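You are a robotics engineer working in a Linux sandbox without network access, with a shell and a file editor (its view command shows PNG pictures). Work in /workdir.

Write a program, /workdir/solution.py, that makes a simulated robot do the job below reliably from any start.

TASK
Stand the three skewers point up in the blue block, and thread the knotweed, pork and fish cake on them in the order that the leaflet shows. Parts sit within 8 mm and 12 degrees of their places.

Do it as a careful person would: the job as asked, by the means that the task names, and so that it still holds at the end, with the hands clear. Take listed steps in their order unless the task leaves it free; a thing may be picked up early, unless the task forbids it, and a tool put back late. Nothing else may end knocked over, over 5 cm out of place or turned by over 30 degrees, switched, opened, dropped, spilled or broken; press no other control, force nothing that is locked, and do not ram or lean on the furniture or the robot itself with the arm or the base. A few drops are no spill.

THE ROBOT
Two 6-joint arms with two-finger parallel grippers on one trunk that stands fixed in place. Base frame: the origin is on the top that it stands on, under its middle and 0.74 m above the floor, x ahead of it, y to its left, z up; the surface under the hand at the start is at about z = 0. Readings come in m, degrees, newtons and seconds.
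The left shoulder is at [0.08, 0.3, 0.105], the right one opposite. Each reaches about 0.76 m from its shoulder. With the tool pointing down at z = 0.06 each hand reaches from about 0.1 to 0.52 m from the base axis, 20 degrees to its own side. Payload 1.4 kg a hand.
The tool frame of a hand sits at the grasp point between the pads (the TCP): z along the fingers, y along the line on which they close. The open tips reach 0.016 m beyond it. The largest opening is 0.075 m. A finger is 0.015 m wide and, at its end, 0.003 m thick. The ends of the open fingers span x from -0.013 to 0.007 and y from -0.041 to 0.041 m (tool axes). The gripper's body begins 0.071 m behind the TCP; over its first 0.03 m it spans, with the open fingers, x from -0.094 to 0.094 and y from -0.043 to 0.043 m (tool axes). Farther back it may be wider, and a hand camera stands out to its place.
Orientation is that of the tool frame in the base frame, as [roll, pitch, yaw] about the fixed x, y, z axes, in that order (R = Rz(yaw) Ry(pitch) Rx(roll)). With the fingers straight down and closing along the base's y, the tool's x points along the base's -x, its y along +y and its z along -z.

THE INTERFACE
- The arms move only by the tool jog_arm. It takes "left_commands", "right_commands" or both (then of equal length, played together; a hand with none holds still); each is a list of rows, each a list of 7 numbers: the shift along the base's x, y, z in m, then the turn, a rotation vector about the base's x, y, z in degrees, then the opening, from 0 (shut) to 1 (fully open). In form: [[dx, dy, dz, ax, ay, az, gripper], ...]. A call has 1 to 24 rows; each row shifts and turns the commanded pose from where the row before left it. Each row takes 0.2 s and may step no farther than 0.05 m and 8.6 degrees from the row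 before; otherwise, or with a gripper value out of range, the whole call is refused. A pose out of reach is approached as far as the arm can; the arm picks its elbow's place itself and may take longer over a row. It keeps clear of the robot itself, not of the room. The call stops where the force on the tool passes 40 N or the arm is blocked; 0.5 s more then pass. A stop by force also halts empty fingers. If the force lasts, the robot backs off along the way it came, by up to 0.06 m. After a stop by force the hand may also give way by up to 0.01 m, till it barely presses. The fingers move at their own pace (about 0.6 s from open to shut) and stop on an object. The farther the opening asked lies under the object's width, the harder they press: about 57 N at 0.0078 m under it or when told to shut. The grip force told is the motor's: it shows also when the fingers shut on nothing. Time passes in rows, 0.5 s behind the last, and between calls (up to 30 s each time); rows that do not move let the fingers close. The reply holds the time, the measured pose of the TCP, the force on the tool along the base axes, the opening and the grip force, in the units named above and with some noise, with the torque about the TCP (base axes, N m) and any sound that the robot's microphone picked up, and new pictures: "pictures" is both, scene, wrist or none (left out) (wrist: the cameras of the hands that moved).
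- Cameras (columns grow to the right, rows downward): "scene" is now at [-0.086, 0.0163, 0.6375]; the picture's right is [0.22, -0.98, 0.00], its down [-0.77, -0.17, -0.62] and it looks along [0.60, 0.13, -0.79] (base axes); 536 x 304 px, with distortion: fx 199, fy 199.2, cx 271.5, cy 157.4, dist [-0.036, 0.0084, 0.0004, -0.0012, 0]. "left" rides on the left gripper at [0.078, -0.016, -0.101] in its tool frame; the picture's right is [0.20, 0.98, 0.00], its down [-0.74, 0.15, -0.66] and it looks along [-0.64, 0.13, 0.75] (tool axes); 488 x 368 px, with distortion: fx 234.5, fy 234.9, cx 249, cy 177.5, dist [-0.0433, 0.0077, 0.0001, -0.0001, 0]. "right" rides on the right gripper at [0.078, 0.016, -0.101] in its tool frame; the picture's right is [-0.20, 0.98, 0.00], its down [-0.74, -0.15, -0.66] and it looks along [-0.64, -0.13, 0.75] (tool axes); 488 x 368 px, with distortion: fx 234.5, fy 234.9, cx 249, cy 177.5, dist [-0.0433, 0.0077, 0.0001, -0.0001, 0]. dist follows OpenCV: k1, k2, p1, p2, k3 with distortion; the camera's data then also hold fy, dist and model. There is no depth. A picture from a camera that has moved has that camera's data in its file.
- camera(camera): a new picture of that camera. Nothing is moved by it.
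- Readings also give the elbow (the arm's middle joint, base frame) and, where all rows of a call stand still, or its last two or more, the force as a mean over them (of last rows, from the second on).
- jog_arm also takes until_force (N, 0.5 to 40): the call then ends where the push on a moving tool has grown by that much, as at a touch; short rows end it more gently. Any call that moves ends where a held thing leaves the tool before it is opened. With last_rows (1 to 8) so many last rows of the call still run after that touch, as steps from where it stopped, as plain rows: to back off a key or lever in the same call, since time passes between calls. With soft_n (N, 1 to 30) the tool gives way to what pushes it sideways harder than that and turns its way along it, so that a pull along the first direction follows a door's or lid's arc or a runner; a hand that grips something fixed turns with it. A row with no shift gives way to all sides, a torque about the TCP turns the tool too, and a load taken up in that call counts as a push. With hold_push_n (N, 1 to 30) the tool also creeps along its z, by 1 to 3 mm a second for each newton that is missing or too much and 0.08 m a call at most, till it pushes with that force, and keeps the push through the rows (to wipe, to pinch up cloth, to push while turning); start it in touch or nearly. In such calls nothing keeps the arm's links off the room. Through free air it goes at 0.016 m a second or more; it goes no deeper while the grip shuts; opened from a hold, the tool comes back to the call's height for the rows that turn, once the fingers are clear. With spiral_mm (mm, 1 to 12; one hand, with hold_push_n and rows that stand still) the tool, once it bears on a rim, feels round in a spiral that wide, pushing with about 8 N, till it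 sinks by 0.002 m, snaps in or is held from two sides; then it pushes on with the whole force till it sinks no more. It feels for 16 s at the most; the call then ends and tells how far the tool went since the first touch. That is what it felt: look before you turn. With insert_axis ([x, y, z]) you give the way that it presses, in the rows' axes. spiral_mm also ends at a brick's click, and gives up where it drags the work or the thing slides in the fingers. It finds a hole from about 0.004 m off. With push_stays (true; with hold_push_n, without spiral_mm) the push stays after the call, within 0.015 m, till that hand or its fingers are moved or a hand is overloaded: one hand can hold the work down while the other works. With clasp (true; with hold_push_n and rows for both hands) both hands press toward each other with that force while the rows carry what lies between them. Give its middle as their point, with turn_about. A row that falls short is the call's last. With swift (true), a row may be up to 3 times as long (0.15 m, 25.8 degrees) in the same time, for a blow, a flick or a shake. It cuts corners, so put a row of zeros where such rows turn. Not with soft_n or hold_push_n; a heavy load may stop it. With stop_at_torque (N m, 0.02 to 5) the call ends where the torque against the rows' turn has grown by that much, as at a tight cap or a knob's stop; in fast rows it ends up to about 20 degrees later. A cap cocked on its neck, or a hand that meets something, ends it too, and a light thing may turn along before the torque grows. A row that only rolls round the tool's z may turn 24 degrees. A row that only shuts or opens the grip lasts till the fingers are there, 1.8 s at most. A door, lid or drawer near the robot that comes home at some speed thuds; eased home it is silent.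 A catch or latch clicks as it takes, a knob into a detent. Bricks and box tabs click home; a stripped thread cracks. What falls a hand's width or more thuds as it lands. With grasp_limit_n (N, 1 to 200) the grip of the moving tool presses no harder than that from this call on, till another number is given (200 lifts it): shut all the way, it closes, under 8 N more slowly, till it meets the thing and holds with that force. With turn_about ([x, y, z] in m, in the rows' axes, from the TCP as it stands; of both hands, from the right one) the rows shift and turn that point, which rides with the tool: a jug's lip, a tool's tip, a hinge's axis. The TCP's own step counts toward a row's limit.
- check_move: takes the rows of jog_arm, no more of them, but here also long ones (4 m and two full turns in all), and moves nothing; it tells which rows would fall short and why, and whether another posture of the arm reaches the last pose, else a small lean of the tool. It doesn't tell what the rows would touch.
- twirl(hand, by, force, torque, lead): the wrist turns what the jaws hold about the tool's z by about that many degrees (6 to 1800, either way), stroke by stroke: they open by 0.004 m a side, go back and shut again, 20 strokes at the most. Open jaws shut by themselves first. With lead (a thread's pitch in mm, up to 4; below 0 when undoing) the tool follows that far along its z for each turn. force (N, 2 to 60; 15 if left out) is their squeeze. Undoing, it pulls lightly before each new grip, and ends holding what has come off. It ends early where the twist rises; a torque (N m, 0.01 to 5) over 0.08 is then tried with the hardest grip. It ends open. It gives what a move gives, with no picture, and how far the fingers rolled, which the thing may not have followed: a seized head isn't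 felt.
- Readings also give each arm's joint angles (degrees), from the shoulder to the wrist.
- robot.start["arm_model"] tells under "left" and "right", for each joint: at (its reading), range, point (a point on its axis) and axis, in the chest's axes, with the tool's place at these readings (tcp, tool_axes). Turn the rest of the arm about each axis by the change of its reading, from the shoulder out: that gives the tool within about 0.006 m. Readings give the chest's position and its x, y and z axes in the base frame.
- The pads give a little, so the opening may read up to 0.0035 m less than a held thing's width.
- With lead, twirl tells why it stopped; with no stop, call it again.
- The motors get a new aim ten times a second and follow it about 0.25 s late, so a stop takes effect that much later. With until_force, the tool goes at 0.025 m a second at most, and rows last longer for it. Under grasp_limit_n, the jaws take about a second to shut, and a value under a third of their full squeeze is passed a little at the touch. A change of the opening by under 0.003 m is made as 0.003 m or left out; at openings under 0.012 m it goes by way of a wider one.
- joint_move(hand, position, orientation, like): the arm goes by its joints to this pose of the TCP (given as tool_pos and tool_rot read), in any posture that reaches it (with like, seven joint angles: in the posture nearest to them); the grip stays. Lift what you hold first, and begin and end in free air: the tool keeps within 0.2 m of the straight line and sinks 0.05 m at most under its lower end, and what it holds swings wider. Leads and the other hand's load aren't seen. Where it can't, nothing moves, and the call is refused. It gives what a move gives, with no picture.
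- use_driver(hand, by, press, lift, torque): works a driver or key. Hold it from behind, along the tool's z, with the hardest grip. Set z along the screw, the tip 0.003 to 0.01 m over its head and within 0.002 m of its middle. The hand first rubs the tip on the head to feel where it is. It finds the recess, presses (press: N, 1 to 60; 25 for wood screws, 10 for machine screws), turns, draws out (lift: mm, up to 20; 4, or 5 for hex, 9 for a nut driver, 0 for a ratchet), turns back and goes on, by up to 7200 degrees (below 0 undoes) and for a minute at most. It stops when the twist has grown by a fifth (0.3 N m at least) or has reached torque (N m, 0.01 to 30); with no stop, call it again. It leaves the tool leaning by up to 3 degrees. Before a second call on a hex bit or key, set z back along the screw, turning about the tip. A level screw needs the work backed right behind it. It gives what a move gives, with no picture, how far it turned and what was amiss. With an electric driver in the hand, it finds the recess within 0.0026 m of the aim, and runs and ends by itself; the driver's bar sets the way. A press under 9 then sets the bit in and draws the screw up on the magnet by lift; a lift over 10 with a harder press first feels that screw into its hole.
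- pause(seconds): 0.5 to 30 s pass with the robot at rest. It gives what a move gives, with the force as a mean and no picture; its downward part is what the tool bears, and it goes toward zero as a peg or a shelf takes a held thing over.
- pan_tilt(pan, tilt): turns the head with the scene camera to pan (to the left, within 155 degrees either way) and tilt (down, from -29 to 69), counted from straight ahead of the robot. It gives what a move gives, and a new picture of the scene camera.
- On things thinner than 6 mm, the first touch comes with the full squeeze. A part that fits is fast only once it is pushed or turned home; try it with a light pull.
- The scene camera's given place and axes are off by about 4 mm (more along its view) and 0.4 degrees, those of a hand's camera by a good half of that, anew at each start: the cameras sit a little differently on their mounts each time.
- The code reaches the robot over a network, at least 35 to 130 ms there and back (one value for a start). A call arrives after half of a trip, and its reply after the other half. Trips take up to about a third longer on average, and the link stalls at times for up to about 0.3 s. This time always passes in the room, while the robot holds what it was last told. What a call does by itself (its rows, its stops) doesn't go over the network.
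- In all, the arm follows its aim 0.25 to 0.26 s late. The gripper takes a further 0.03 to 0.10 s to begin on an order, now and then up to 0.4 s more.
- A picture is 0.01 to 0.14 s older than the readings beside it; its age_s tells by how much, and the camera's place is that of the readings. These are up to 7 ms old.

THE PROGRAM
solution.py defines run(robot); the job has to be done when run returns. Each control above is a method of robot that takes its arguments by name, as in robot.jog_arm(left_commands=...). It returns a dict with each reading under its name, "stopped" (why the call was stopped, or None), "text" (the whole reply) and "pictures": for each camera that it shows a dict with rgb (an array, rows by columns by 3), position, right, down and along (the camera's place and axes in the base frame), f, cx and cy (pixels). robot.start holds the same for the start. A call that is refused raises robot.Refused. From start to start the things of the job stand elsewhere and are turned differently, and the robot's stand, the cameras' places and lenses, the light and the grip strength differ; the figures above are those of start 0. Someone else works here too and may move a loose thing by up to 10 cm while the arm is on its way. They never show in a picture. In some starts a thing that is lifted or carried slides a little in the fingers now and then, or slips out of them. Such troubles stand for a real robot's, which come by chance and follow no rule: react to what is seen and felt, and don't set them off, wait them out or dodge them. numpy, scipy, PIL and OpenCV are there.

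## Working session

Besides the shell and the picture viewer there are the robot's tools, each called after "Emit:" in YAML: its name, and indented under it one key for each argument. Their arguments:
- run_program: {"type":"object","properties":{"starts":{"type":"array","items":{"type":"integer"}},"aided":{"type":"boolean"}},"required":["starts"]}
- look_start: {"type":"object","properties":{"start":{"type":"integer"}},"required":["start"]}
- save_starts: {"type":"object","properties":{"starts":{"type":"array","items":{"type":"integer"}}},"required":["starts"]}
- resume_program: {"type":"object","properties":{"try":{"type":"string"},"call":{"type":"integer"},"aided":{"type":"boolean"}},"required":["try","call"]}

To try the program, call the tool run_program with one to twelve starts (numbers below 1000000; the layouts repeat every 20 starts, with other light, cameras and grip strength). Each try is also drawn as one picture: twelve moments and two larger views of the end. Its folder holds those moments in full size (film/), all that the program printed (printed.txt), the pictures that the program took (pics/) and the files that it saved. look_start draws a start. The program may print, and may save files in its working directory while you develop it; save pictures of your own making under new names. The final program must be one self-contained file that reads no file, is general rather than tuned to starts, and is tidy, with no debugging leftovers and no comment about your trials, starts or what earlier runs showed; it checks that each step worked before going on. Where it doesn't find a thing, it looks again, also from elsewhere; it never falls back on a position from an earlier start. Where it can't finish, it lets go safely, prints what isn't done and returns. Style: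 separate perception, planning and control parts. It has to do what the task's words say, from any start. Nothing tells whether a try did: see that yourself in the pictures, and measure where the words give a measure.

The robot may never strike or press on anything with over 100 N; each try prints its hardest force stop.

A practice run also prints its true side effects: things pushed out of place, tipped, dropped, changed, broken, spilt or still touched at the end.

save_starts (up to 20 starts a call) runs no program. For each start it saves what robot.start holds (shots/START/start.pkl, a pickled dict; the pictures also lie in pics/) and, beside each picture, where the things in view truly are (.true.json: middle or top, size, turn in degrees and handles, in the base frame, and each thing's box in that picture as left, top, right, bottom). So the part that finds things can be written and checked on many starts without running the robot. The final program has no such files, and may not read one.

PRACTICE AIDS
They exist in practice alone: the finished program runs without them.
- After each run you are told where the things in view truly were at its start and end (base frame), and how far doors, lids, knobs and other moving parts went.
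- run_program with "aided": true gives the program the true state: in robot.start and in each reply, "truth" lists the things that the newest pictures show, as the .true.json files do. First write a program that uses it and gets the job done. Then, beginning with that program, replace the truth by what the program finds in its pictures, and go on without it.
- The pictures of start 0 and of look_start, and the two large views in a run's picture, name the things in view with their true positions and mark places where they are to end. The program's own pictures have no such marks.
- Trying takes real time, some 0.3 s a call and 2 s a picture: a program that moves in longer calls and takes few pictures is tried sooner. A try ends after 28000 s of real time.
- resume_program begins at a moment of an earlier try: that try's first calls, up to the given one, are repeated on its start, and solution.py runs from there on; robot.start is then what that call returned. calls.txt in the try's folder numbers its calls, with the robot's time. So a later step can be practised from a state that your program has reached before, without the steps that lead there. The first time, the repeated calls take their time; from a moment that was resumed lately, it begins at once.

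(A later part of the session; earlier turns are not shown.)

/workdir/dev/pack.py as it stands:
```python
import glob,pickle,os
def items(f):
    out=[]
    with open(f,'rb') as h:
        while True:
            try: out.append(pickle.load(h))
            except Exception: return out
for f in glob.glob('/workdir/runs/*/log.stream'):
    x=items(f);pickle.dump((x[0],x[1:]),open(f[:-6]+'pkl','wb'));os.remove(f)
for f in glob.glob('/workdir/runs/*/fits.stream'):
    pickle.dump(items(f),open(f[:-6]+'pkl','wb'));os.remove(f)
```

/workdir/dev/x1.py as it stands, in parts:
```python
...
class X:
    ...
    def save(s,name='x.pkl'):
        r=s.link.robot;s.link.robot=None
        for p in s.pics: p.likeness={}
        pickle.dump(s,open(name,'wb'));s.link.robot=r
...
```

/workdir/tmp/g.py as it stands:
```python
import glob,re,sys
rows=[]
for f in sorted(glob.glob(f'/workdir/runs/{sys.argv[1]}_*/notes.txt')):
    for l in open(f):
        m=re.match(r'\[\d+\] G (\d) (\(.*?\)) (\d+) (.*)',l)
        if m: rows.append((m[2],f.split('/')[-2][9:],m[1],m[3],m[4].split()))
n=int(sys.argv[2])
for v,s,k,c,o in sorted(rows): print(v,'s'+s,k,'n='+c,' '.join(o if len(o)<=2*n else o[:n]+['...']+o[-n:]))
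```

Emit:
run_program:
  starts: [3,9,12,13,14,15,16,18,46,47,22,25]
  aided: true

```text
start 3: the program ran to its end; ended at 512 s after 363 calls; force stops 0; side effects: ks pork1 broken; picture: runs/028_start3/film.png
truly, at the start (base frame, m): blue skewer block middle [0.261, 0.009, 0.02], turned -14.0 degrees; bamboo skewer middle [0.236, 0.212, 0.081], turned -93.0 degrees; bamboo skewer middle [0.286, 0.209, 0.081], turned -93.0 degrees; bamboo skewer middle [0.336, 0.207, 0.081], turned -93.0 degrees; pork roll middle [0.228, -0.148, 0.012], turned -90.0 degrees; pork roll middle [0.228, -0.2, 0.012], turned -90.0 degrees; knotweed ring middle [0.228, 0.365, 0.013], turned -90.0 degrees; knotweed ring middle [0.228, 0.313, 0.013], turned -90.0 degrees; fish cake ring middle [0.292, -0.148, 0.012], turned -90.0 degrees; knotweed ring middle [0.292, 0.417, 0.013], turned -90.0 degrees; pork roll middle [0.228, -0.252, 0.012], turned -90.0 degrees; fish cake ring middle [0.292, -0.2, 0.012], turned -90.0 degrees; knotweed ring middle [0.292, 0.365, 0.013], turned -90.0 degrees; fish cake ring middle [0.267, -0.251, 0.012], turned 89.0 degrees; knotweed ring middle [0.314, 0.313, 0.01], turned 83.0 degrees; skewer holder middle [0.289, 0.209, 0.013], turned -93.0 degrees
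truly, at the end (base frame, m): blue skewer block middle [0.261, 0.009, 0.02], turned -14.0 degrees; bamboo skewer middle [0.236, 0.212, 0.081], turned -93.0 degrees; bamboo skewer middle [0.286, 0.209, 0.081], turned -93.0 degrees; bamboo skewer middle [0.336, 0.207, 0.081], turned -93.0 degrees; pork roll middle [0.23, -0.132, 0.012], turned -67.0 degrees; knotweed ring middle [0.228, 0.417, 0.013], turned -90.0 degrees; pork roll middle [0.228, -0.191, 0.012], turned -84.0 degrees; knotweed ring middle [0.228, 0.365, 0.013], turned -90.0 degrees; knotweed ring middle [0.228, 0.313, 0.013], turned -90.0 degrees; fish cake ring middle [0.292, -0.148, 0.012], turned -90.0 degrees; knotweed ring middle [0.292, 0.417, 0.013], turned -90.0 degrees; pork roll middle [0.249, -0.262, 0.012], turned -73.0 degrees; fish cake ring middle [0.292, -0.2, 0.012], turned -90.0 degrees; knotweed ring middle [0.292, 0.365, 0.013], turned -90.0 degrees; fish cake ring middle [0.27, -0.25, 0.012], turned 95.0 degrees; knotweed ring middle [0.314, 0.313, 0.01], turned 83.0 degrees
[363] Done.
wall 776 sim 755 cpu 16 calls 363 pics 32 MB 237

start 9: the program ran to its end; ended at 824 s after 573 calls; force stops 0; side effects: ks pork0 broken; ks pork2 broken; picture: runs/028_start9/film.png
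truly, at the start (base frame, m): blue skewer block middle [0.207, -0.006, 0.02], turned -137.0 degrees; bamboo skewer middle [0.199, 0.135, 0.081], turned -86.0 degrees; bamboo skewer middle [0.249, 0.139, 0.081], turned -86.0 degrees; bamboo skewer middle [0.299, 0.143, 0.081], turned -86.0 degrees; pork roll middle [0.228, -0.198, 0.012], turned -90.0 degrees; knotweed ring middle [0.228, 0.367, 0.013], turned -90.0 degrees; pork roll middle [0.228, -0.25, 0.012], turned -90.0 degrees; knotweed ring middle [0.228, 0.315, 0.013], turned -90.0 degrees; knotweed ring middle [0.228, 0.263, 0.013], turned -90.0 degrees; fish cake ring middle [0.292, -0.198, 0.012], turned -90.0 degrees; knotweed ring middle [0.292, 0.367, 0.013], turned -90.0 degrees; pork roll middle [0.23, -0.312, 0.012], turned -102.0 degrees; fish cake ring middle [0.276, -0.257, 0.012], turned 17.0 degrees; knotweed ring middle [0.292, 0.315, 0.013], turned -90.0 degrees; fish cake ring middle [0.292, -0.302, 0.012], turned -90.0 degrees; knotweed ring middle [0.27, 0.282, 0.01], turned 144.0 degrees
truly, at the end (base frame, m): blue skewer block middle [0.152, 0.014, 0.02], turned -139.0 degrees; bamboo skewer middle [0.199, 0.135, 0.081], turned -86.0 degrees; bamboo skewer middle [0.249, 0.139, 0.081], turned -86.0 degrees; bamboo skewer middle [0.299, 0.143, 0.081], turned -86.0 degrees; pork roll middle [0.23, -0.191, 0.012], turned -79.0 degrees; knotweed ring middle [0.228, 0.367, 0.013], turned -90.0 degrees; pork roll middle [0.228, -0.253, 0.012], turned -117.0 degrees; knotweed ring middle [0.228, 0.315, 0.013], turned -90.0 degrees; knotweed ring middle [0.228, 0.263, 0.013], turned -90.0 degrees; fish cake ring middle [0.292, -0.198, 0.012], turned -90.0 degrees; knotweed ring middle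 [0.292, 0.367, 0.013], turned -90.0 degrees; pork roll middle [0.227, -0.315, 0.012], turned -77.0 degrees; fish cake ring middle [0.276, -0.257, 0.012], turned 17.0 degrees; knotweed ring middle [0.292, 0.315, 0.013], turned -90.0 degrees; fish cake ring middle [0.292, -0.302, 0.012], turned -90.0 degrees; knotweed ring middle [0.27, 0.282, 0.01], turned 144.0 degrees
[20] Setback: the block or the holder is not where it was.
[573] Done.
wall 1113 sim 1087 cpu 21 calls 573 pics 35 MB 286

start 12: the program ran to its end; ended at 707 s after 501 calls; force stops 0; side effects: ks pork0 broken; ks pork1 broken; picture: runs/028_start12/film.png
truly, at the start (base frame, m): blue skewer block middle [0.271, -0.018, 0.02], turned -54.0 degrees; bamboo skewer middle [0.225, 0.162, 0.081], turned -100.0 degrees; bamboo skewer middle [0.275, 0.153, 0.081], turned -100.0 degrees; bamboo skewer middle [0.324, 0.144, 0.081], turned -100.0 degrees; pork roll middle [0.228, -0.198, 0.012], turned -90.0 degrees; knotweed ring middle [0.228, 0.367, 0.013], turned -90.0 degrees; pork roll middle [0.228, -0.25, 0.012], turned -90.0 degrees; knotweed ring middle [0.228, 0.315, 0.013], turned -90.0 degrees; knotweed ring middle [0.228, 0.263, 0.013], turned -90.0 degrees; fish cake ring middle [0.292, -0.198, 0.012], turned -90.0 degrees; knotweed ring middle [0.292, 0.367, 0.013], turned -90.0 degrees; pork roll middle [0.228, -0.302, 0.012], turned -90.0 degrees; fish cake ring middle [0.292, -0.25, 0.012], turned -90.0 degrees; knotweed ring middle [0.292, 0.315, 0.013], turned -90.0 degrees; fish cake ring middle [0.294, -0.315, 0.012], turned -14.0 degrees; knotweed ring middle [0.292, 0.263, 0.013], turned -90.0 degrees
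truly, at the end (base frame, m): blue skewer block middle [0.271, -0.018, 0.02], turned -54.0 degrees; bamboo skewer middle [0.225, 0.162, 0.081], turned -100.0 degrees; bamboo skewer middle [0.275, 0.153, 0.081], turned -100.0 degrees; bamboo skewer middle [0.324, 0.144, 0.081], turned -100.0 degrees; pork roll middle [0.229, -0.191, 0.012], turned -70.0 degrees; knotweed ring middle [0.228, 0.367, 0.013], turned -90.0 degrees; pork roll middle [0.225, -0.253, 0.012], turned -80.0 degrees; knotweed ring middle [0.228, 0.315, 0.013], turned -90.0 degrees; knotweed ring middle [0.228, 0.263, 0.013], turned -90.0 degrees; fish cake ring middle [0.292, -0.198, 0.012], turned -90.0 degrees; knotweed ring middle [0.292, 0.367, 0.013], turned -90.0 degrees; pork roll middle [0.229, -0.307, 0.012], turned -83.0 degrees; fish cake ring middle [0.292, -0.25, 0.012], turned -90.0 degrees; knotweed ring middle [0.292, 0.315, 0.013], turned -90.0 degrees; fish cake ring middle [0.294, -0.315, 0.012], turned -14.0 degrees; knotweed ring middle [0.292, 0.263, 0.013], turned -90.0 degrees
[501] Done.
wall 983 sim 958 cpu 17 calls 501 pics 25 MB 237

start 13: the program ran to its end; ended at 358 s after 213 calls; force stops 0; side effects: ks pork0 broken; picture: runs/028_start13/film.png
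truly, at the start (base frame, m): blue skewer block middle [0.322, -0.018, 0.02], turned 90.0 degrees; bamboo skewer middle [0.267, 0.151, 0.081], turned -91.0 degrees; bamboo skewer middle [0.317, 0.151, 0.081], turned -91.0 degrees; bamboo skewer middle [0.367, 0.151, 0.081], turned -91.0 degrees; pork roll middle [0.262, -0.208, 0.012], turned -89.0 degrees; knotweed ring middle [0.278, 0.367, 0.013], turned -90.0 degrees; pork roll middle [0.3, -0.253, 0.012], turned -104.0 degrees; knotweed ring middle [0.267, 0.284, 0.01], turned -52.0 degrees; knotweed ring middle [0.307, 0.266, 0.01], turned -128.0 degrees; fish cake ring middle [0.326, -0.206, 0.012], turned -89.0 degrees; knotweed ring middle [0.342, 0.367, 0.013], turned -90.0 degrees; pork roll middle [0.295, -0.319, 0.012], turned -108.0 degrees; fish cake ring middle [0.352, -0.245, 0.012], turned -34.0 degrees; knotweed ring middle [0.342, 0.315, 0.013], turned -90.0 degrees; fish cake ring middle [0.346, -0.315, 0.012], turned -118.0 degrees; knotweed ring middle [0.351, 0.264, 0.01], turned 91.0 degrees
truly, at the end (base frame, m): blue skewer block middle [0.242, -0.006, 0.02], turned 93.0 degrees; bamboo skewer middle [0.267, 0.151, 0.081], turned -91.0 degrees; bamboo skewer middle [0.317, 0.151, 0.081], turned -91.0 degrees; bamboo skewer middle [0.367, 0.151, 0.081], turned -91.0 degrees; pork roll middle [0.261, -0.204, 0.012], turned -83.0 degrees; knotweed ring middle [0.278, 0.367, 0.013], turned -90.0 degrees; pork roll middle [0.307, -0.234, 0.012], turned -88.0 degrees; knotweed ring middle [0.267, 0.284, 0.01], turned -52.0 degrees; knotweed ring middle [0.307, 0.266, 0.01], turned -128.0 degrees; fish cake ring middle [0.326, -0.206, 0.012], turned -89.0 degrees; knotweed ring middle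 [0.342, 0.367, 0.013], turned -90.0 degrees; pork roll middle [0.295, -0.319, 0.012], turned -108.0 degrees; fish cake ring middle [0.352, -0.245, 0.012], turned -34.0 degrees; knotweed ring middle [0.342, 0.315, 0.013], turned -90.0 degrees; fish cake ring middle [0.346, -0.315, 0.012], turned -118.0 degrees; knotweed ring middle [0.351, 0.264, 0.01], turned 91.0 degrees
[16] Setback: the block or the holder is not where it was.
[213] Done.
wall 534 sim 509 cpu 20 calls 213 pics 30 MB 278

start 14: the program ran to its end; ended at 475 s after 319 calls; force stops 0; side effects: ks pork1 broken; picture: runs/028_start14/film.png
truly, at the start (base frame, m): blue skewer block middle [0.235, 0.076, 0.02], turned 34.0 degrees; bamboo skewer middle [0.214, 0.212, 0.081], turned -86.0 degrees; bamboo skewer middle [0.264, 0.216, 0.081], turned -86.0 degrees; bamboo skewer middle [0.314, 0.22, 0.081], turned -86.0 degrees; pork roll middle [0.228, -0.148, 0.012], turned -90.0 degrees; pork roll middle [0.228, -0.2, 0.012], turned -90.0 degrees; knotweed ring middle [0.228, 0.365, 0.013], turned -90.0 degrees; knotweed ring middle [0.228, 0.313, 0.013], turned -90.0 degrees; fish cake ring middle [0.292, -0.148, 0.012], turned -90.0 degrees; knotweed ring middle [0.292, 0.417, 0.013], turned -90.0 degrees; pork roll middle [0.228, -0.252, 0.012], turned -90.0 degrees; fish cake ring middle [0.292, -0.2, 0.012], turned -90.0 degrees; knotweed ring middle [0.296, 0.378, 0.01], turned 115.0 degrees; fish cake ring middle [0.292, -0.252, 0.012], turned -90.0 degrees; knotweed ring middle [0.28, 0.311, 0.01], turned 127.0 degrees; skewer holder middle [0.266, 0.216, 0.013], turned -86.0 degrees
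truly, at the end (base frame, m): blue skewer block middle [0.235, 0.076, 0.02], turned 34.0 degrees; bamboo skewer middle [0.214, 0.212, 0.081], turned -86.0 degrees; bamboo skewer middle [0.264, 0.216, 0.081], turned -86.0 degrees; bamboo skewer middle [0.314, 0.22, 0.081], turned -86.0 degrees; pork roll middle [0.23, -0.128, 0.012], turned -64.0 degrees; knotweed ring middle [0.228, 0.417, 0.013], turned -90.0 degrees; pork roll middle [0.228, -0.197, 0.012], turned -56.0 degrees; knotweed ring middle [0.228, 0.365, 0.013], turned -90.0 degrees; knotweed ring middle [0.228, 0.313, 0.013], turned -90.0 degrees; fish cake ring middle [0.292, -0.148, 0.012], turned -90.0 degrees; knotweed ring middle [0.292, 0.417, 0.013], turned -90.0 degrees; pork roll middle [0.231, -0.236, 0.012], turned -80.0 degrees; fish cake ring middle [0.292, -0.2, 0.012], turned -90.0 degrees; knotweed ring middle [0.296, 0.378, 0.01], turned 115.0 degrees; fish cake ring middle [0.292, -0.252, 0.012], turned -90.0 degrees; knotweed ring middle [0.28, 0.311, 0.01], turned 127.0 degrees
[319] Done.
wall 685 sim 664 cpu 17 calls 319 pics 29 MB 237

start 15: the program ran to its end; ended at 612 s after 409 calls; force stops 0; side effects: ks pork0 broken; picture: runs/028_start15/film.png
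truly, at the start (base frame, m): blue skewer block middle [0.211, 0.13, 0.02], turned 171.0 degrees; bamboo skewer middle [0.202, 0.273, 0.081], turned -92.0 degrees; bamboo skewer middle [0.252, 0.272, 0.081], turned -92.0 degrees; bamboo skewer middle [0.302, 0.27, 0.081], turned -92.0 degrees; pork roll middle [0.228, -0.098, 0.012], turned -90.0 degrees; pork roll middle [0.228, -0.15, 0.012], turned -90.0 degrees; knotweed ring middle [0.228, 0.363, 0.013], turned -90.0 degrees; fish cake ring middle [0.292, -0.098, 0.012], turned -90.0 degrees; knotweed ring middle [0.292, 0.467, 0.013], turned -90.0 degrees; pork roll middle [0.228, -0.202, 0.012], turned -90.0 degrees; fish cake ring middle [0.292, -0.15, 0.012], turned -90.0 degrees; fish cake ring middle [0.292, -0.202, 0.012], turned -90.0 degrees; knotweed ring middle [0.265, 0.359, 0.01], turned -168.0 degrees; skewer holder middle [0.254, 0.272, 0.013], turned -92.0 degrees; knotweed ring tray middle [0.26, 0.415, 0.009], turned -90.0 degrees; skewer leaflet middle [0.5, 0.091, 0.133], turned -90.0 degrees
truly, at the end (base frame, m): blue skewer block middle [0.211, 0.13, 0.02], turned 171.0 degrees; bamboo skewer middle [0.202, 0.273, 0.081], turned -92.0 degrees; bamboo skewer middle [0.252, 0.272, 0.081], turned -92.0 degrees; bamboo skewer middle [0.302, 0.27, 0.081], turned -92.0 degrees; pork roll middle [0.227, -0.086, 0.012], turned -83.0 degrees; knotweed ring middle [0.228, 0.467, 0.013], turned -90.0 degrees; pork roll middle [0.227, -0.137, 0.012], turned -91.0 degrees; knotweed ring middle [0.224, 0.428, 0.01], turned -159.0 degrees; knotweed ring middle [0.228, 0.363, 0.013], turned -90.0 degrees; fish cake ring middle [0.292, -0.098, 0.012], turned -90.0 degrees; knotweed ring middle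 [0.292, 0.467, 0.013], turned -90.0 degrees; pork roll middle [0.226, -0.185, 0.012], turned -117.0 degrees; fish cake ring middle [0.292, -0.15, 0.012], turned -90.0 degrees; knotweed ring middle [0.268, 0.432, 0.01], turned 141.0 degrees; fish cake ring middle [0.292, -0.202, 0.012], turned -90.0 degrees; knotweed ring middle [0.265, 0.359, 0.01], turned -168.0 degrees
[409] Done.
wall 921 sim 896 cpu 17 calls 409 pics 32 MB 237

start 16: the program ran to its end; ended at 413 s after 269 calls; force stops 0; side effects: ks pork0 broken; ks pork1 broken; picture: runs/028_start16/film.png
truly, at the start (base frame, m): blue skewer block middle [0.279, 0.053, 0.02], turned 66.0 degrees; bamboo skewer middle [0.282, 0.201, 0.081], turned -88.0 degrees; bamboo skewer middle [0.332, 0.203, 0.081], turned -88.0 degrees; bamboo skewer middle [0.382, 0.205, 0.081], turned -88.0 degrees; pork roll middle [0.278, -0.148, 0.012], turned -90.0 degrees; pork roll middle [0.278, -0.2, 0.012], turned -90.0 degrees; knotweed ring middle [0.301, 0.364, 0.01], turned -7.0 degrees; knotweed ring middle [0.278, 0.313, 0.013], turned -90.0 degrees; fish cake ring middle [0.342, -0.148, 0.012], turned -90.0 degrees; knotweed ring middle [0.342, 0.417, 0.013], turned -90.0 degrees; pork roll middle [0.278, -0.252, 0.012], turned -90.0 degrees; fish cake ring middle [0.342, -0.2, 0.012], turned -90.0 degrees; knotweed ring middle [0.342, 0.365, 0.013], turned -90.0 degrees; fish cake ring middle [0.342, -0.252, 0.012], turned -90.0 degrees; knotweed ring middle [0.342, 0.313, 0.013], turned -90.0 degrees; skewer holder middle [0.334, 0.203, 0.013], turned -88.0 degrees
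truly, at the end (base frame, m): blue skewer block middle [0.279, 0.053, 0.02], turned 66.0 degrees; bamboo skewer middle [0.282, 0.201, 0.081], turned -88.0 degrees; bamboo skewer middle [0.332, 0.203, 0.081], turned -88.0 degrees; bamboo skewer middle [0.382, 0.205, 0.081], turned -88.0 degrees; pork roll middle [0.28, -0.138, 0.012], turned -79.0 degrees; knotweed ring middle [0.278, 0.417, 0.013], turned -90.0 degrees; pork roll middle [0.279, -0.196, 0.012], turned -96.0 degrees; knotweed ring middle [0.301, 0.364, 0.01], turned -7.0 degrees; knotweed ring middle [0.278, 0.313, 0.013], turned -90.0 degrees; fish cake ring middle [0.341, -0.147, 0.012], turned -90.0 degrees; knotweed ring middle [0.342, 0.417, 0.013], turned -90.0 degrees; pork roll middle [0.291, -0.234, 0.012], turned -54.0 degrees; fish cake ring middle [0.341, -0.199, 0.012], turned -90.0 degrees; knotweed ring middle [0.342, 0.365, 0.013], turned -90.0 degrees; fish cake ring middle [0.341, -0.251, 0.012], turned -90.0 degrees; knotweed ring middle [0.342, 0.313, 0.013], turned -90.0 degrees
[269] Done.
wall 648 sim 623 cpu 17 calls 269 pics 29 MB 237

start 18: the program ran to its end; ended at 694 s after 491 calls; force stops 0; side effects: ks pork0 broken; picture: runs/028_start18/film.png
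truly, at the start (base frame, m): blue skewer block middle [0.263, -0.005, 0.02], turned -71.0 degrees; bamboo skewer middle [0.26, 0.146, 0.081], turned -83.0 degrees; bamboo skewer middle [0.31, 0.152, 0.081], turned -83.0 degrees; bamboo skewer middle [0.359, 0.157, 0.081], turned -83.0 degrees; pork roll middle [0.278, -0.198, 0.012], turned -90.0 degrees; knotweed ring middle [0.278, 0.367, 0.013], turned -90.0 degrees; pork roll middle [0.278, -0.25, 0.012], turned -90.0 degrees; knotweed ring middle [0.275, 0.3, 0.01], turned 75.0 degrees; knotweed ring middle [0.278, 0.263, 0.013], turned -90.0 degrees; fish cake ring middle [0.342, -0.198, 0.012], turned -90.0 degrees; knotweed ring middle [0.342, 0.367, 0.013], turned -90.0 degrees; pork roll middle [0.278, -0.302, 0.012], turned -90.0 degrees; fish cake ring middle [0.353, -0.251, 0.012], turned -157.0 degrees; knotweed ring middle [0.342, 0.315, 0.013], turned -90.0 degrees; fish cake ring middle [0.342, -0.302, 0.012], turned -90.0 degrees; knotweed ring middle [0.342, 0.263, 0.013], turned -90.0 degrees
truly, at the end (base frame, m): blue skewer block middle [0.263, -0.005, 0.02], turned -71.0 degrees; bamboo skewer middle [0.26, 0.146, 0.081], turned -83.0 degrees; bamboo skewer middle [0.31, 0.152, 0.081], turned -83.0 degrees; bamboo skewer middle [0.359, 0.157, 0.081], turned -83.0 degrees; pork roll middle [0.279, -0.193, 0.012], turned -81.0 degrees; knotweed ring middle [0.278, 0.367, 0.013], turned -90.0 degrees; pork roll middle [0.281, -0.225, 0.012], turned -123.0 degrees; knotweed ring middle [0.275, 0.3, 0.01], turned 75.0 degrees; knotweed ring middle [0.278, 0.263, 0.013], turned -90.0 degrees; fish cake ring middle [0.342, -0.198, 0.012], turned -90.0 degrees; knotweed ring middle [0.342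, 0.367, 0.013], turned -90.0 degrees; pork roll middle [0.291, -0.295, 0.012], turned -100.0 degrees; fish cake ring middle [0.353, -0.251, 0.012], turned -157.0 degrees; knotweed ring middle [0.342, 0.315, 0.013], turned -90.0 degrees; fish cake ring middle [0.342, -0.302, 0.012], turned -90.0 degrees; knotweed ring middle [0.342, 0.263, 0.013], turned -90.0 degrees
[491] Done.
wall 1022 sim 996 cpu 18 calls 491 pics 33 MB 237

start 46: the program ran to its end; ended at 386 s after 263 calls; force stops 0; side effects: ks pork0 broken; picture: runs/028_start46/film.png
truly, at the start (base frame, m): blue skewer block middle [0.316, -0.012, 0.02], turned 135.0 degrees; bamboo skewer middle [0.263, 0.13, 0.081], turned -91.0 degrees; bamboo skewer middle [0.313, 0.129, 0.081], turned -91.0 degrees; bamboo skewer middle [0.363, 0.128, 0.081], turned -91.0 degrees; pork roll middle [0.278, -0.198, 0.012], turned -90.0 degrees; knotweed ring middle [0.278, 0.367, 0.013], turned -90.0 degrees; pork roll middle [0.278, -0.25, 0.012], turned -90.0 degrees; knotweed ring middle [0.278, 0.315, 0.013], turned -90.0 degrees; knotweed ring middle [0.276, 0.282, 0.01], turned 108.0 degrees; fish cake ring middle [0.342, -0.198, 0.012], turned -90.0 degrees; knotweed ring middle [0.342, 0.367, 0.013], turned -90.0 degrees; pork roll middle [0.289, -0.315, 0.012], turned 88.0 degrees; fish cake ring middle [0.342, -0.25, 0.012], turned -90.0 degrees; knotweed ring middle [0.318, 0.304, 0.01], turned 138.0 degrees; fish cake ring middle [0.342, -0.302, 0.012], turned -90.0 degrees; knotweed ring middle [0.361, 0.319, 0.01], turned 69.0 degrees
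truly, at the end (base frame, m): blue skewer block middle [0.316, -0.012, 0.02], turned 135.0 degrees; bamboo skewer middle [0.263, 0.13, 0.081], turned -91.0 degrees; bamboo skewer middle [0.313, 0.129, 0.081], turned -91.0 degrees; bamboo skewer middle [0.363, 0.128, 0.081], turned -91.0 degrees; pork roll middle [0.282, -0.187, 0.012], turned -76.0 degrees; knotweed ring middle [0.278, 0.367, 0.013], turned -90.0 degrees; pork roll middle [0.28, -0.243, 0.012], turned -82.0 degrees; knotweed ring middle [0.278, 0.315, 0.013], turned -90.0 degrees; knotweed ring middle [0.276, 0.282, 0.01], turned 108.0 degrees; fish cake ring middle [0.342, -0.198, 0.012], turned -90.0 degrees; knotweed ring middle [0.342, 0.367, 0.013], turned -90.0 degrees; pork roll middle [0.29, -0.315, 0.012], turned 99.0 degrees; fish cake ring middle [0.342, -0.25, 0.012], turned -90.0 degrees; knotweed ring middle [0.318, 0.304, 0.01], turned 138.0 degrees; fish cake ring middle [0.342, -0.302, 0.012], turned -90.0 degrees; knotweed ring middle [0.361, 0.319, 0.01], turned 69.0 degrees
[263] Done.
wall 574 sim 549 cpu 17 calls 263 pics 29 MB 245

start 47: the program ran to its end; ended at 757 s after 550 calls; force stops 0; side effects: ks pork2 broken; picture: runs/028_start47/film.png
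truly, at the start (base frame, m): blue skewer block middle [0.226, -0.049, 0.02], turned 112.0 degrees; bamboo skewer middle [0.231, 0.1, 0.081], turned -89.0 degrees; bamboo skewer middle [0.281, 0.101, 0.081], turned -89.0 degrees; bamboo skewer middle [0.331, 0.102, 0.081], turned -89.0 degrees; pork roll middle [0.228, -0.248, 0.012], turned -90.0 degrees; knotweed ring middle [0.228, 0.317, 0.013], turned -90.0 degrees; pork roll middle [0.228, -0.3, 0.012], turned -90.0 degrees; knotweed ring middle [0.255, 0.257, 0.01], turned -10.0 degrees; knotweed ring middle [0.228, 0.213, 0.013], turned -90.0 degrees; fish cake ring middle [0.292, -0.248, 0.012], turned -90.0 degrees; knotweed ring middle [0.292, 0.317, 0.013], turned -90.0 degrees; pork roll middle [0.228, -0.352, 0.012], turned -90.0 degrees; fish cake ring middle [0.292, -0.3, 0.012], turned -90.0 degrees; knotweed ring middle [0.292, 0.265, 0.013], turned -90.0 degrees; fish cake ring middle [0.292, -0.352, 0.012], turned -90.0 degrees; knotweed ring middle [0.292, 0.213, 0.013], turned -90.0 degrees
truly, at the end (base frame, m): blue skewer block middle [0.226, -0.049, 0.02], turned 112.0 degrees; bamboo skewer middle [0.231, 0.1, 0.081], turned -89.0 degrees; bamboo skewer middle [0.281, 0.101, 0.081], turned -89.0 degrees; bamboo skewer middle [0.331, 0.102, 0.081], turned -89.0 degrees; pork roll middle [0.238, -0.234, 0.012], turned -93.0 degrees; knotweed ring middle [0.228, 0.317, 0.013], turned -90.0 degrees; pork roll middle [0.221, -0.316, 0.012], turned -78.0 degrees; knotweed ring middle [0.255, 0.257, 0.01], turned -10.0 degrees; knotweed ring middle [0.228, 0.213, 0.013], turned -90.0 degrees; fish cake ring middle [0.292, -0.248, 0.012], turned -90.0 degrees; knotweed ring middle [0.292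, 0.317, 0.013], turned -90.0 degrees; pork roll middle [0.227, -0.349, 0.012], turned -96.0 degrees; fish cake ring middle [0.292, -0.3, 0.012], turned -90.0 degrees; knotweed ring middle [0.292, 0.265, 0.013], turned -90.0 degrees; fish cake ring middle [0.292, -0.352, 0.012], turned -90.0 degrees; knotweed ring middle [0.292, 0.213, 0.013], turned -90.0 degrees
[550] Done.
wall 1036 sim 1008 cpu 17 calls 550 pics 25 MB 238

start 22: the program ran to its end; ended at 345 s after 234 calls; force stops 0; side effects: ks pork1 broken; picture: runs/028_start22/film.png
truly, at the start (base frame, m): blue skewer block middle [0.291, -0.023, 0.02], turned -43.0 degrees; bamboo skewer middle [0.25, 0.149, 0.081], turned -99.0 degrees; bamboo skewer middle [0.299, 0.141, 0.081], turned -99.0 degrees; bamboo skewer middle [0.348, 0.133, 0.081], turned -99.0 degrees; pork roll middle [0.276, -0.199, 0.012], turned -85.0 degrees; knotweed ring middle [0.25, 0.37, 0.013], turned -69.0 degrees; pork roll middle [0.28, -0.251, 0.012], turned -85.0 degrees; knotweed ring middle [0.269, 0.321, 0.013], turned -69.0 degrees; knotweed ring middle [0.294, 0.288, 0.01], turned 28.0 degrees; fish cake ring middle [0.34, -0.194, 0.012], turned -85.0 degrees; knotweed ring middle [0.31, 0.393, 0.013], turned -69.0 degrees; pork roll middle [0.285, -0.303, 0.012], turned -85.0 degrees; fish cake ring middle [0.344, -0.245, 0.012], turned -85.0 degrees; knotweed ring middle [0.329, 0.345, 0.013], turned -69.0 degrees; fish cake ring middle [0.346, -0.309, 0.012], turned 90.0 degrees; knotweed ring middle [0.363, 0.296, 0.01], turned 81.0 degrees
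truly, at the end (base frame, m): blue skewer block middle [0.291, -0.023, 0.02], turned -43.0 degrees; bamboo skewer middle [0.25, 0.149, 0.081], turned -99.0 degrees; bamboo skewer middle [0.299, 0.141, 0.081], turned -99.0 degrees; bamboo skewer middle [0.348, 0.133, 0.081], turned -99.0 degrees; pork roll middle [0.287, -0.182, 0.012], turned -67.0 degrees; knotweed ring middle [0.25, 0.37, 0.013], turned -69.0 degrees; pork roll middle [0.286, -0.247, 0.012], turned -77.0 degrees; knotweed ring middle [0.269, 0.321, 0.013], turned -69.0 degrees; knotweed ring middle [0.294, 0.288, 0.01], turned 28.0 degrees; fish cake ring middle [0.34, -0.194, 0.012], turned -85.0 degrees; knotweed ring middle [0.31, 0.393, 0.013], turned -69.0 degrees; pork roll middle [0.309, -0.296, 0.012], turned -68.0 degrees; fish cake ring middle [0.344, -0.245, 0.012], turned -85.0 degrees; knotweed ring middle [0.329, 0.345, 0.013], turned -69.0 degrees; fish cake ring middle [0.346, -0.309, 0.012], turned 90.0 degrees; knotweed ring middle [0.363, 0.296, 0.01], turned 81.0 degrees
[234] Done.
wall 532 sim 509 cpu 17 calls 234 pics 26 MB 237

start 25: the program ran to its end; ended at 438 s after 298 calls; force stops 0; side effects: none; picture: runs/028_start25/film.png
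truly, at the start (base frame, m): blue skewer block middle [0.268, -0.089, 0.02], turned 6.0 degrees; bamboo skewer middle [0.284, 0.03, 0.081], turned -88.0 degrees; bamboo skewer middle [0.334, 0.032, 0.081], turned -88.0 degrees; bamboo skewer middle [0.384, 0.034, 0.081], turned -88.0 degrees; pork roll middle [0.278, -0.298, 0.012], turned -90.0 degrees; knotweed ring middle [0.297, 0.27, 0.013], turned -95.0 degrees; pork roll middle [0.278, -0.35, 0.012], turned -90.0 degrees; knotweed ring middle [0.321, 0.224, 0.01], turned -59.0 degrees; knotweed ring middle [0.277, 0.162, 0.01], turned 34.0 degrees; fish cake ring middle [0.342, -0.298, 0.012], turned -90.0 degrees; knotweed ring middle [0.361, 0.264, 0.013], turned -95.0 degrees; pork roll middle [0.278, -0.402, 0.012], turned -90.0 degrees; fish cake ring middle [0.342, -0.35, 0.012], turned -90.0 degrees; knotweed ring middle [0.356, 0.212, 0.013], turned -95.0 degrees; fish cake ring middle [0.332, -0.4, 0.012], turned -177.0 degrees; knotweed ring middle [0.328, 0.157, 0.01], turned 85.0 degrees
truly, at the end (base frame, m): blue skewer block middle [0.268, -0.089, 0.02], turned 6.0 degrees; bamboo skewer middle [0.284, 0.03, 0.081], turned -88.0 degrees; bamboo skewer middle [0.334, 0.032, 0.081], turned -88.0 degrees; bamboo skewer middle [0.384, 0.034, 0.081], turned -88.0 degrees; pork roll middle [0.287, -0.308, 0.012], turned -86.0 degrees; knotweed ring middle [0.297, 0.27, 0.013], turned -95.0 degrees; pork roll middle [0.279, -0.37, 0.012], turned -84.0 degrees; knotweed ring middle [0.321, 0.224, 0.01], turned -59.0 degrees; knotweed ring middle [0.277, 0.162, 0.01], turned 34.0 degrees; fish cake ring middle [0.342, -0.299, 0.012], turned -90.0 degrees; knotweed ring middle [0.361, 0.264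, 0.013], turned -95.0 degrees; pork roll middle [0.28, -0.423, 0.012], turned -77.0 degrees; fish cake ring middle [0.342, -0.351, 0.012], turned -90.0 degrees; knotweed ring middle [0.356, 0.212, 0.013], turned -95.0 degrees; fish cake ring middle [0.332, -0.401, 0.012], turned -176.0 degrees; knotweed ring middle [0.328, 0.157, 0.01], turned 85.0 degrees
[298] Done.
wall 630 sim 609 cpu 16 calls 298 pics 26 MB 237
```

```bash
cd /workdir; python3 dev/pack.py; python3 tmp/g.py 028 4 | cut -c1-250; grep -h 'G SET' runs/028_*/notes.txt
```

```text
(1, 0, 0) s14 0 n=15 24.4/1.5>24.4/2.1 24.6/0.7>24.6/0.8 23.9/1.6>23.9/2.0 26.0/1.0>26.2/0.8 ... 22.5/2.0>22.5/1.6 20.8/3.6>21.0/3.6(z24) 0.0/13.9>0.0/14.0(z12) 0.0/11.1>0.0/11.2(z12)
(1, 0, 0) s15 0 n=14 24.4/1.5>24.2/1.2 25.4/1.5>25.4/1.2 24.6/2.0>21.2/3.5 25.6/1.8>25.6/1.6 ... 24.4/1.2>24.4/1.2 24.4/0.5>15.6/12.4(z23) 17.2/5.8>17.2/5.3(z28) 18.4/1.6>18.4/2.1(z24)
(1, 0, 0) s16 0 n=12 23.2/1.7>23.2/1.4 25.5/0.5>25.5/1.2 21.0/4.2>21.0/4.6(z25) 24.4/1.3>24.4/1.2 ... 23.5/3.2>23.0/1.7 20.7/5.2>16.8/17.1(z22) 14.0/6.8>14.0/5.5(z27) 17.4/1.6>17.4/1.7(z25)
(1, 0, 0) s22 2 n=7 23.4/1.9>23.4/2.2 25.5/1.1>21.8/2.3 22.4/2.7>22.4/1.9 23.4/0.8>23.4/1.5 21.1/4.0>21.1/3.9(z23) 0.0/0.1>0.0/0.2(z12) 0.0/0.1>0.0/0.0(z12)
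(1, 0, 0) s25 1 n=16 23.3/1.7>23.5/2.6 24.8/2.0>24.8/2.1 23.9/2.0>23.9/1.6 24.1/0.9>24.4/1.3 ... 22.5/2.4>22.5/2.3 0.0/45.1>0.0/45.0(z12) 0.0/11.3>0.0/11.5(z12) 0.0/0.0>0.0/0.0(z12)
(1, 0, 0) s3 1 n=18 23.5/2.4>23.8/4.2 23.8/1.3>23.8/1.5 25.8/1.2>25.8/1.0 24.1/1.6>24.1/1.8 ... 22.4/1.2>22.4/1.1 22.8/0.3>15.3/16.4(z27) 16.7/2.0>16.7/2.5(z25) 17.7/0.9>17.7/0.9(z25)
(1, 0, 0) s46 1 n=11 23.7/1.9>23.7/1.8 24.1/1.5>24.1/1.5 24.1/1.6>24.1/1.6 24.4/0.9>20.4/4.9(z12) ... 24.4/1.8>24.1/1.9 20.0/6.0>19.2/4.6(z25) 19.6/3.9>19.6/4.2(z25) 20.7/2.0>20.7/1.8(z26)
(1, 0, 0) s47 2 n=21 24.4/1.6>24.4/1.8 24.7/1.0>24.6/0.9 23.3/3.7>22.3/2.0 25.0/3.2>24.8/2.7 ... 21.8/3.3>21.8/3.2 23.2/1.4>17.2/18.7(z15) 20.6/1.2>20.6/1.1(z25) 20.2/1.6>20.2/1.2(z23)
(1, 0, 0) s9 2 n=28 23.2/1.4>23.2/1.7 26.4/0.8>26.4/1.0 26.4/1.3>26.4/1.7 24.9/1.5>24.9/1.3 ... 24.9/0.9>24.9/0.2(z25) 24.1/0.7>19.8/3.8(z13) 23.0/1.0>16.5/10.5(z13) 20.5/1.0>20.5/1.7(z25)
(1, 22, 0) s12 1 n=19 24.1/1.4>24.1/1.3 23.5/1.3>23.3/1.3 22.1/2.1!>22.1/2.8 24.1/0.2>24.4/1.5 ... 24.1/1.9>24.1/1.9 24.4/1.0>22.3/0.0(z12) 20.6/1.1>20.6/1.2(z24) 20.8/0.8>20.8/0.8(z23)
(1, 22, 0) s13 1 n=22 23.2/3.4>23.0/1.7 24.6/3.0>24.6/2.9 24.8/1.5>24.8/0.9 23.7/3.7>23.2/1.9 ... 21.2/2.8!>21.2/2.8 20.2/1.4>20.2/0.7(z25) 20.2/0.1>20.2/0.0(z12) 21.4/0.0>21.4/0.1(z12)
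(1, 22, 0) s14 2 n=24 23.7/1.9>23.7/1.6 23.9/1.3>24.1/2.9 25.4/1.0>25.4/1.2 24.8/1.6>24.8/1.2 ... 23.5/1.0>23.5/1.1 21.4/0.0>21.4/0.0(z12) 22.5/0.0>22.5/0.0(z12) 20.6/0.1>20.6/0.0(z12)
(1, 22, 0) s15 2 n=31 26.4/1.2>26.4/0.8 24.6/1.4>24.6/0.7 25.6/0.4>25.6/0.6 24.0/1.7>24.0/1.8 ... 23.2/1.0>23.2/1.6 21.2/0.1>21.2/0.1(z12) 21.4/0.3>21.2/0.0(z12) 20.4/0.1>20.4/0.0(z12)
(1, 22, 0) s16 2 n=22 22.7/2.9>22.7/3.4 25.8/1.1>22.4/2.1 23.2/4.6>23.0/2.7 24.1/1.4>24.4/3.7 ... 22.7/2.2!>22.7/2.1 21.6/0.0>21.6/0.1(z12) 20.7/0.2>20.7/0.0(z12) 22.7/0.0>22.7/0.1(z12)
(1, 22, 0) s18 1 n=37 23.4/1.6>23.7/3.2 24.3/1.9>24.3/1.6 24.6/1.1>24.6/0.9 24.3/3.5>24.0/2.1 ... 23.4/1.4>23.4/1.1 21.4/0.1>21.4/0.2(z12) 20.2/0.0>20.2/0.0(z12) 21.4/0.0>21.4/0.0(z12)
(1, 22, 0) s22 0 n=15 21.8/4.6!>21.6/3.3 24.7/4.1>24.2/1.8 26.8/1.2>26.8/1.5 23.9/1.3>23.9/1.4 ... 21.8/0.5>21.8/1.0 20.8/0.7>20.8/0.1(z12) 20.8/0.0>20.8/0.1(z12) 22.9/0.1>19.8/0.0(z12)
(1, 22, 0) s47 0 n=17 21.5/3.0!>21.5/3.5 25.0/2.0>25.0/1.1 26.0/0.9>26.2/0.6 24.4/1.4>24.4/1.5 ... 21.4/1.2>21.4/0.4 20.4/0.1>20.4/0.1(z12) 20.4/0.0>20.4/0.0(z12) 21.5/0.0>21.5/0.0(z12)
(1, 22, 0) s9 0 n=11 24.1/1.5>24.1/1.5 24.3/1.5>24.3/0.8 23.6/1.1>23.6/1.6 23.8/1.2>23.8/0.8 ... 19.9/1.7>22.6/0.8 20.7/0.1>20.7/0.0(z12) 20.5/0.0>20.1/0.1(z12) 19.9/0.0>19.8/0.0(z12)
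(1, 24, 31) s12 2 n=48 25.0/1.1>25.0/1.4 25.2/1.0>25.2/1.3 22.5/2.2>22.5/1.7 24.6/1.0>24.6/1.1 ... 24.4/1.5>24.4/1.4 24.6/0.7>24.6/1.4 23.7/1.5!>23.7/1.4 23.3/2.6!>23.1/2.5
(1, 24, 31) s18 2 n=28 24.6/1.7>24.6/0.7 24.0/1.0>24.0/1.7 22.4/2.4>22.4/1.9 25.6/1.4>25.6/0.9 ... 24.3/0.1>24.3/0.3(z24) 24.3/0.0>24.3/0.1(z12) 24.3/0.1>24.3/0.0(z12) 24.3/0.0>24.3/0.0(z12)
(1, 24, 31) s22 1 n=10 24.2/1.6>24.2/2.1 24.7/1.6>24.7/1.6 23.9/1.3>23.9/1.4 24.2/1.8!>24.2/1.6 ... 25.7/1.2>25.7/0.9 23.4/5.1!>23.9/0.1(z12) 23.9/0.0>23.9/0.1(z12) 22.9/0.0>22.9/0.1(z12)
(1, 24, 31) s25 0 n=11 25.2/1.3>25.2/0.5 25.4/1.0>25.4/1.4 24.8/1.5>24.8/1.8 26.9/1.1>26.9/1.5 ... 23.7/0.9>24.1/2.8 24.1/0.0>24.1/0.0(z12) 23.1/0.2>23.1/0.0(z12) 24.1/0.1>24.1/0.0(z12)
(1, 24, 31) s3 0 n=14 24.1/2.0>24.1/1.5 25.5/0.9>25.5/1.6 24.1/2.2>24.1/2.0 24.1/0.9>24.1/1.3 ... 24.1/1.0!>24.1/1.1 24.1/0.3>24.1/0.0(z12) 23.1/0.1>23.1/0.2(z12) 24.1/0.2>24.1/0.1(z12)
(1, 24, 31) s46 0 n=15 25.2/1.3>25.2/0.9 24.4/1.2>24.4/1.7 24.4/1.5>24.4/1.5 24.1/1.8!>24.1/1.6 ... 22.6/1.2>22.6/0.9 24.4/0.1>24.4/0.1(z12) 24.4/0.1!>24.4/0.0(z12) 24.4/0.1>24.4/0.0(z12)
(1, 24, 31) s47 1 n=48 23.8/1.4>24.1/3.2 24.0/1.3!>24.0/1.6 25.2/0.1>25.2/0.6 24.2/1.3>24.2/1.0 ... 23.8/1.0!>23.9/0.6 24.0/0.8!>24.0/0.6 24.1/0.8!>24.1/0.5 24.1/0.0>24.1/0.0(z12)
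(1, 24, 31) s9 1 n=48 27.0/0.6>25.3/1.1 24.3/1.5>24.3/1.1 24.7/1.7>24.7/1.2 26.8/1.1>26.8/1.1 ... 23.9/0.3!>24.1/1.7 24.3/1.0>24.3/1.5 24.5/1.9>24.5/1.5 24.9/2.4>24.9/2.3
(2, 0, 0) s12 0 n=10 24.4/2.1>24.4/1.5 23.5/1.8>23.5/1.7 23.1/2.3>23.1/2.4 21.0/4.4>21.0/4.0(z25) ... 22.5/5.9>22.3/4.9 22.5/4.0>18.5/6.9(z24) 17.6/5.7>17.6/5.5(z27) 19.9/1.7>19.9/1.7(z25)
(2, 0, 0) s13 0 n=7 23.7/2.1>23.7/3.5 20.5/15.1>18.4/5.3(z27) 17.7/5.0>17.7/4.8(z27) 21.4/2.3>21.4/1.8 19.1/1.5>19.1/1.7(z26) 20.2/0.9>20.7/4.5(z27) 15.6/14.3>14.5/5.8(z25)
(2, 0, 0) s14 1 n=12 24.4/1.8>24.4/1.9 22.1/2.7>22.1/2.8 24.4/1.8>24.4/1.3 21.4/0.1>18.7/6.1(z25) ... 21.2/2.0>21.6/4.1 19.3/11.3>16.6/6.0(z20) 17.2/3.7>17.2/3.5(z26) 18.5/4.4>18.5/5.6(z24)
(2, 0, 0) s15 1 n=23 20.4/6.5>20.4/5.6(z26) 22.8/2.5>22.6/2.6 20.6/5.1>20.6/5.3(z25) 22.4/3.8>22.6/4.7 ... 21.6/1.8>21.6/1.9 20.4/3.1>20.4/2.7(z28) 20.8/2.3>20.8/1.9(z24) 20.0/1.8>20.0/1.6(z24)
(2, 0, 0) s16 1 n=7 23.8/1.4>23.8/1.3 18.8/10.6>18.2/5.5(z26) 18.5/5.1>18.2/4.3(z25) 21.8/1.7>21.8/2.2 21.0/1.8>21.0/1.9(z25) 18.5/5.8>18.2/4.1(z25) 20.7/1.8>21.0/3.6(z25)
(2, 0, 0) s18 0 n=13 21.1/5.2>21.1/4.6(z25) 24.3/1.9>21.1/4.6(z24) 22.4/2.0>22.4/2.2 23.4/3.7>23.4/4.6 ... 24.3/2.0>24.3/2.4 19.8/8.2>18.2/5.0(z24) 19.2/3.6>19.2/3.4(z24) 17.0/0.0>18.2/4.7(z26)
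(2, 0, 0) s25 2 n=17 24.6/1.8>24.6/1.6 22.1/5.3>22.1/5.1 21.2/3.4>21.2/4.3 21.0/4.5>21.0/4.0(z24) ... 21.4/4.1>21.2/4.2 0.0/25.9>0.0/26.3(z12) 0.0/11.5>0.0/11.0(z12) 0.0/0.1>0.0/0.1(z12)
(2, 0, 0) s3 2 n=24 24.1/1.7>24.1/1.3 21.1/4.7>21.1/4.5(z27) 24.5/2.6>24.1/1.2 21.4/3.7>21.1/3.7(z24) ... 22.8/1.6>22.8/2.1 0.0/13.3>0.0/13.4(z12) 0.0/9.5>0.0/10.0(z12) 0.0/10.1>0.0/9.5(z12)
(2, 0, 0) s46 2 n=10 23.3/2.7>23.7/4.0 24.8/1.4>24.8/1.9 24.1/1.7>24.1/2.1 22.6/1.8>22.6/2.5 ... 22.2/4.7>22.2/4.9 21.1/3.8>21.1/3.7(z23) 20.7/4.0>20.7/3.6(z24) 20.7/4.1>21.1/4.5(z25)
```

```bash
cd /workdir; python3 - <<'E'
import pickle
s,L=pickle.load(open('runs/028_start22/log.pkl','rb'))
for i,(n,a,r) in list(enumerate(L))[100:150]:
    p=[(t['centre'],t['yaw'],t['tilt']) for t in r.get('truth',[]) if t['name']=='pork roll']
    print(i,n,'lim',a.get('grasp_limit_n'),'g %.1f'%(a['right_commands'][-1][6]*75) if 'right_commands' in a else '', 'op %.1f/%.1f'%(r['right_opening']*1000,r['right_grasp_force']) if 'right_opening' in r else '', 'truth' in r, p[1:2])
print(L[120][2]['text'][:1500])
E
```

```text
100 jog_arm lim None g 22.0 op 20.8/0.1 True [([0.28, -0.251, 0.012], -85.0, 0)]
101 camera lim None   True [([0.28, -0.251, 0.012], -85.0, 0)]
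102 jog_arm lim 200 g 36.0 op 35.9/0.0 True [([0.28, -0.251, 0.012], -85.0, 0)]
103 jog_arm lim None g 36.0 op 35.9/0.0 True [([0.28, -0.251, 0.012], -85.0, 0)]
104 jog_arm lim 200 g 34.0 op 32.8/0.1 True [([0.28, -0.251, 0.012], -85.0, 0)]
105 jog_arm lim None g 34.0 op 32.8/0.0 True [([0.28, -0.251, 0.012], -85.0, 0)]
106 jog_arm lim 1 g 22.0 op 20.8/0.0 True [([0.28, -0.251, 0.012], -85.0, 0)]
107 jog_arm lim None g 22.0 op 20.8/0.1 True [([0.28, -0.251, 0.012], -85.0, 0)]
108 camera lim None   True [([0.28, -0.251, 0.012], -85.0, 0)]
109 jog_arm lim 200 g 36.0 op 35.9/0.1 True [([0.28, -0.251, 0.012], -85.0, 0)]
110 jog_arm lim None g 36.0 op 35.9/0.1 True [([0.28, -0.251, 0.012], -85.0, 0)]
111 jog_arm lim 200 g 34.0 op 32.8/0.0 True [([0.28, -0.251, 0.012], -85.0, 0)]
112 jog_arm lim None g 34.0 op 32.8/0.1 True [([0.28, -0.251, 0.012], -85.0, 0)]
113 jog_arm lim 1 g 22.0 op 22.9/0.1 True [([0.28, -0.251, 0.012], -85.0, 0)]
114 jog_arm lim None g 22.0 op 19.8/0.0 True [([0.28, -0.251, 0.012], -85.0, 0)]
115 camera lim None   True [([0.28, -0.251, 0.012], -85.0, 0)]
116 jog_arm lim 200 g 39.0 op 38.7/0.0 True [([0.28, -0.251, 0.012], -85.0, 0)]
117 jog_arm lim None g 39.0 op 38.7/0.1 True [([0.28, -0.251, 0.012], -85.0, 0)]
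118 jog_arm lim 200 g 39.0 op 38.7/0.1 True [([0.28, -0.251, 0.012], -85.0, 0)]
119 jog_arm lim None g 39.0 op 38.7/0.0 True [([0.28, -0.251, 0.012], -85.0, 0)]
120 camera lim None   True [([0.28, -0.251, 0.012], -85.0, 0)]
121 jog_arm lim None g 39.0 op 38.7/0.1 True [([0.28, -0.251, 0.012], -85.0, 0)]
122 jog_arm lim None g 39.0 op 38.7/0.0 True [([0.28, -0.251, 0.012], -85.0, 0)]
123 jog_arm lim None g 39.0 op 38.7/0.1 True [([0.28, -0.251, 0.012], -85.0, 0)]
124 jog_arm lim None g 31.0 op 30.7/0.1 True [([0.28, -0.251, 0.012], -85.0, 0)]
125 jog_arm lim 1 g 24.0 op 24.2/1.6 True [([0.28, -0.251, 0.012], -87.0, 0)]
126 jog_arm lim None g 24.0 op 24.2/2.1 True [([0.282, -0.251, 0.025], -87.0, 0)]
127 jog_arm lim None g 24.0 op 24.2/1.9 True [([0.282, -0.252, 0.017], -87.0, 1)]
128 jog_arm lim 200 g 39.0 op 39.3/0.1 True [([0.282, -0.252, 0.012], -87.0, 0)]
129 jog_arm lim None g 39.0 op 39.3/0.0 True [([0.282, -0.252, 0.012], -87.0, 0)]
130 jog_arm lim None g 31.0 op 31.2/0.1 True [([0.282, -0.252, 0.012], -87.0, 0)]
131 jog_arm lim 1 g 24.0 op 24.7/1.6 True [([0.282, -0.252, 0.012], -86.0, 0)]
132 jog_arm lim None g 24.0 op 24.7/1.6 True [([0.281, -0.251, 0.025], -86.0, 0)]
133 jog_arm lim None g 24.0 op 24.7/1.3 True [([0.282, -0.25, 0.015], -86.0, 0)]
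134 jog_arm lim 200 g 34.0 op 33.5/0.1 True [([0.282, -0.25, 0.012], -86.0, 0)]
135 jog_arm lim None g 34.0 op 33.5/0.0 True [([0.282, -0.25, 0.012], -86.0, 0)]
136 jog_arm lim None g 31.0 op 30.7/0.1 True [([0.282, -0.25, 0.012], -86.0, 0)]
137 jog_arm lim 1 g 24.0 op 23.9/1.3 True [([0.283, -0.251, 0.012], -83.0, 0)]
138 jog_arm lim None g 24.0 op 23.9/1.4 True [([0.28, -0.251, 0.025], -83.0, 0)]
139 jog_arm lim None g 24.0 op 23.9/1.5 True [([0.282, -0.251, 0.015], -82.0, 0)]
140 jog_arm lim 200 g 39.0 op 38.7/0.0 True [([0.282, -0.251, 0.012], -82.0, 0)]
141 jog_arm lim None g 39.0 op 38.7/0.1 True [([0.282, -0.251, 0.012], -82.0, 0)]
142 jog_arm lim None g 31.0 op 30.7/0.0 True [([0.282, -0.251, 0.012], -82.0, 0)]
143 jog_arm lim 1 g 24.0 op 24.2/1.8 True [([0.281, -0.25, 0.012], -86.0, 0)]
144 jog_arm lim None g 24.0 op 24.2/1.6 True [([0.28, -0.252, 0.024], -86.0, 0)]
145 jog_arm lim None g 24.0 op 24.2/1.6 True [([0.283, -0.251, 0.016], -86.0, 0)]
146 jog_arm lim 200 g 39.0 op 39.0/0.1 True [([0.283, -0.251, 0.012], -86.0, 0)]
147 jog_arm lim None g 39.0 op 39.0/0.0 True [([0.283, -0.251, 0.012], -86.0, 0)]
148 jog_arm lim None g 31.0 op 31.2/0.2 True [([0.283, -0.251, 0.012], -86.0, 0)]
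149 jog_arm lim 1 g 24.0 op 25.2/1.0 True [([0.282, -0.25, 0.012], -85.0, 0)]
taken
```

```bash
cd /workdir; cat > tmp/an.py <<'E'
import pickle,glob,numpy as np,sys
from scipy.spatial.transform import Rotation as R
rows=[]
for f in sorted(glob.glob('runs/02[1278]_*/log.pkl')):
    s,L=pickle.load(open(f,'rb'))
    lim=200
    for i,(n,a,r) in enumerate(L):
        if n!='jog_arm' or 'right_commands' not in a: continue
        lim=a.get('grasp_limit_n',lim)
        ask=a['right_commands'][-1][6]*75
        if ask>27: continue
        T=R.from_euler('xyz',r['right_tool_rot'],degrees=True).as_matrix();p=np.array(r['right_tool_pos'])
        c=[t for t in r.get('truth',[]) if t['name']=='pork roll']
        if not c: continue
        t=min(c,key=lambda t:np.linalg.norm(np.array(t['centre'])-p))
        loc=T.T@(np.array(t['centre'])-p)*1000
        if np.linalg.norm(loc)>45: continue
        hd=np.degrees(np.arctan2(T[1,1],T[0,1]))
        rows.append((int(f[5:8]),int(f.split('start')[1].split('/')[0]),i,lim,ask,'grasp_limit_n' in a,r['right_opening']*1000,r['right_grasp_force'],t['yaw']-hd,t['tilt'],*loc,t['centre'][2]*1000,t['centre'][1]*1000))
np.save('tmp/grips.npy',np.array(rows,float));print(len(rows))
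E
python3 tmp/an.py; python3 -c "import matplotlib; print(matplotlib.__version__)"
```

```text
5397Traceback (most recent call last):
  File "<string>", line 1, in <module>
    import matplotlib; print(matplotlib.__version__)
    ^^^^^^^^^^^^^^^^^
ModuleNotFoundError: No module named 'matplotlib'
```

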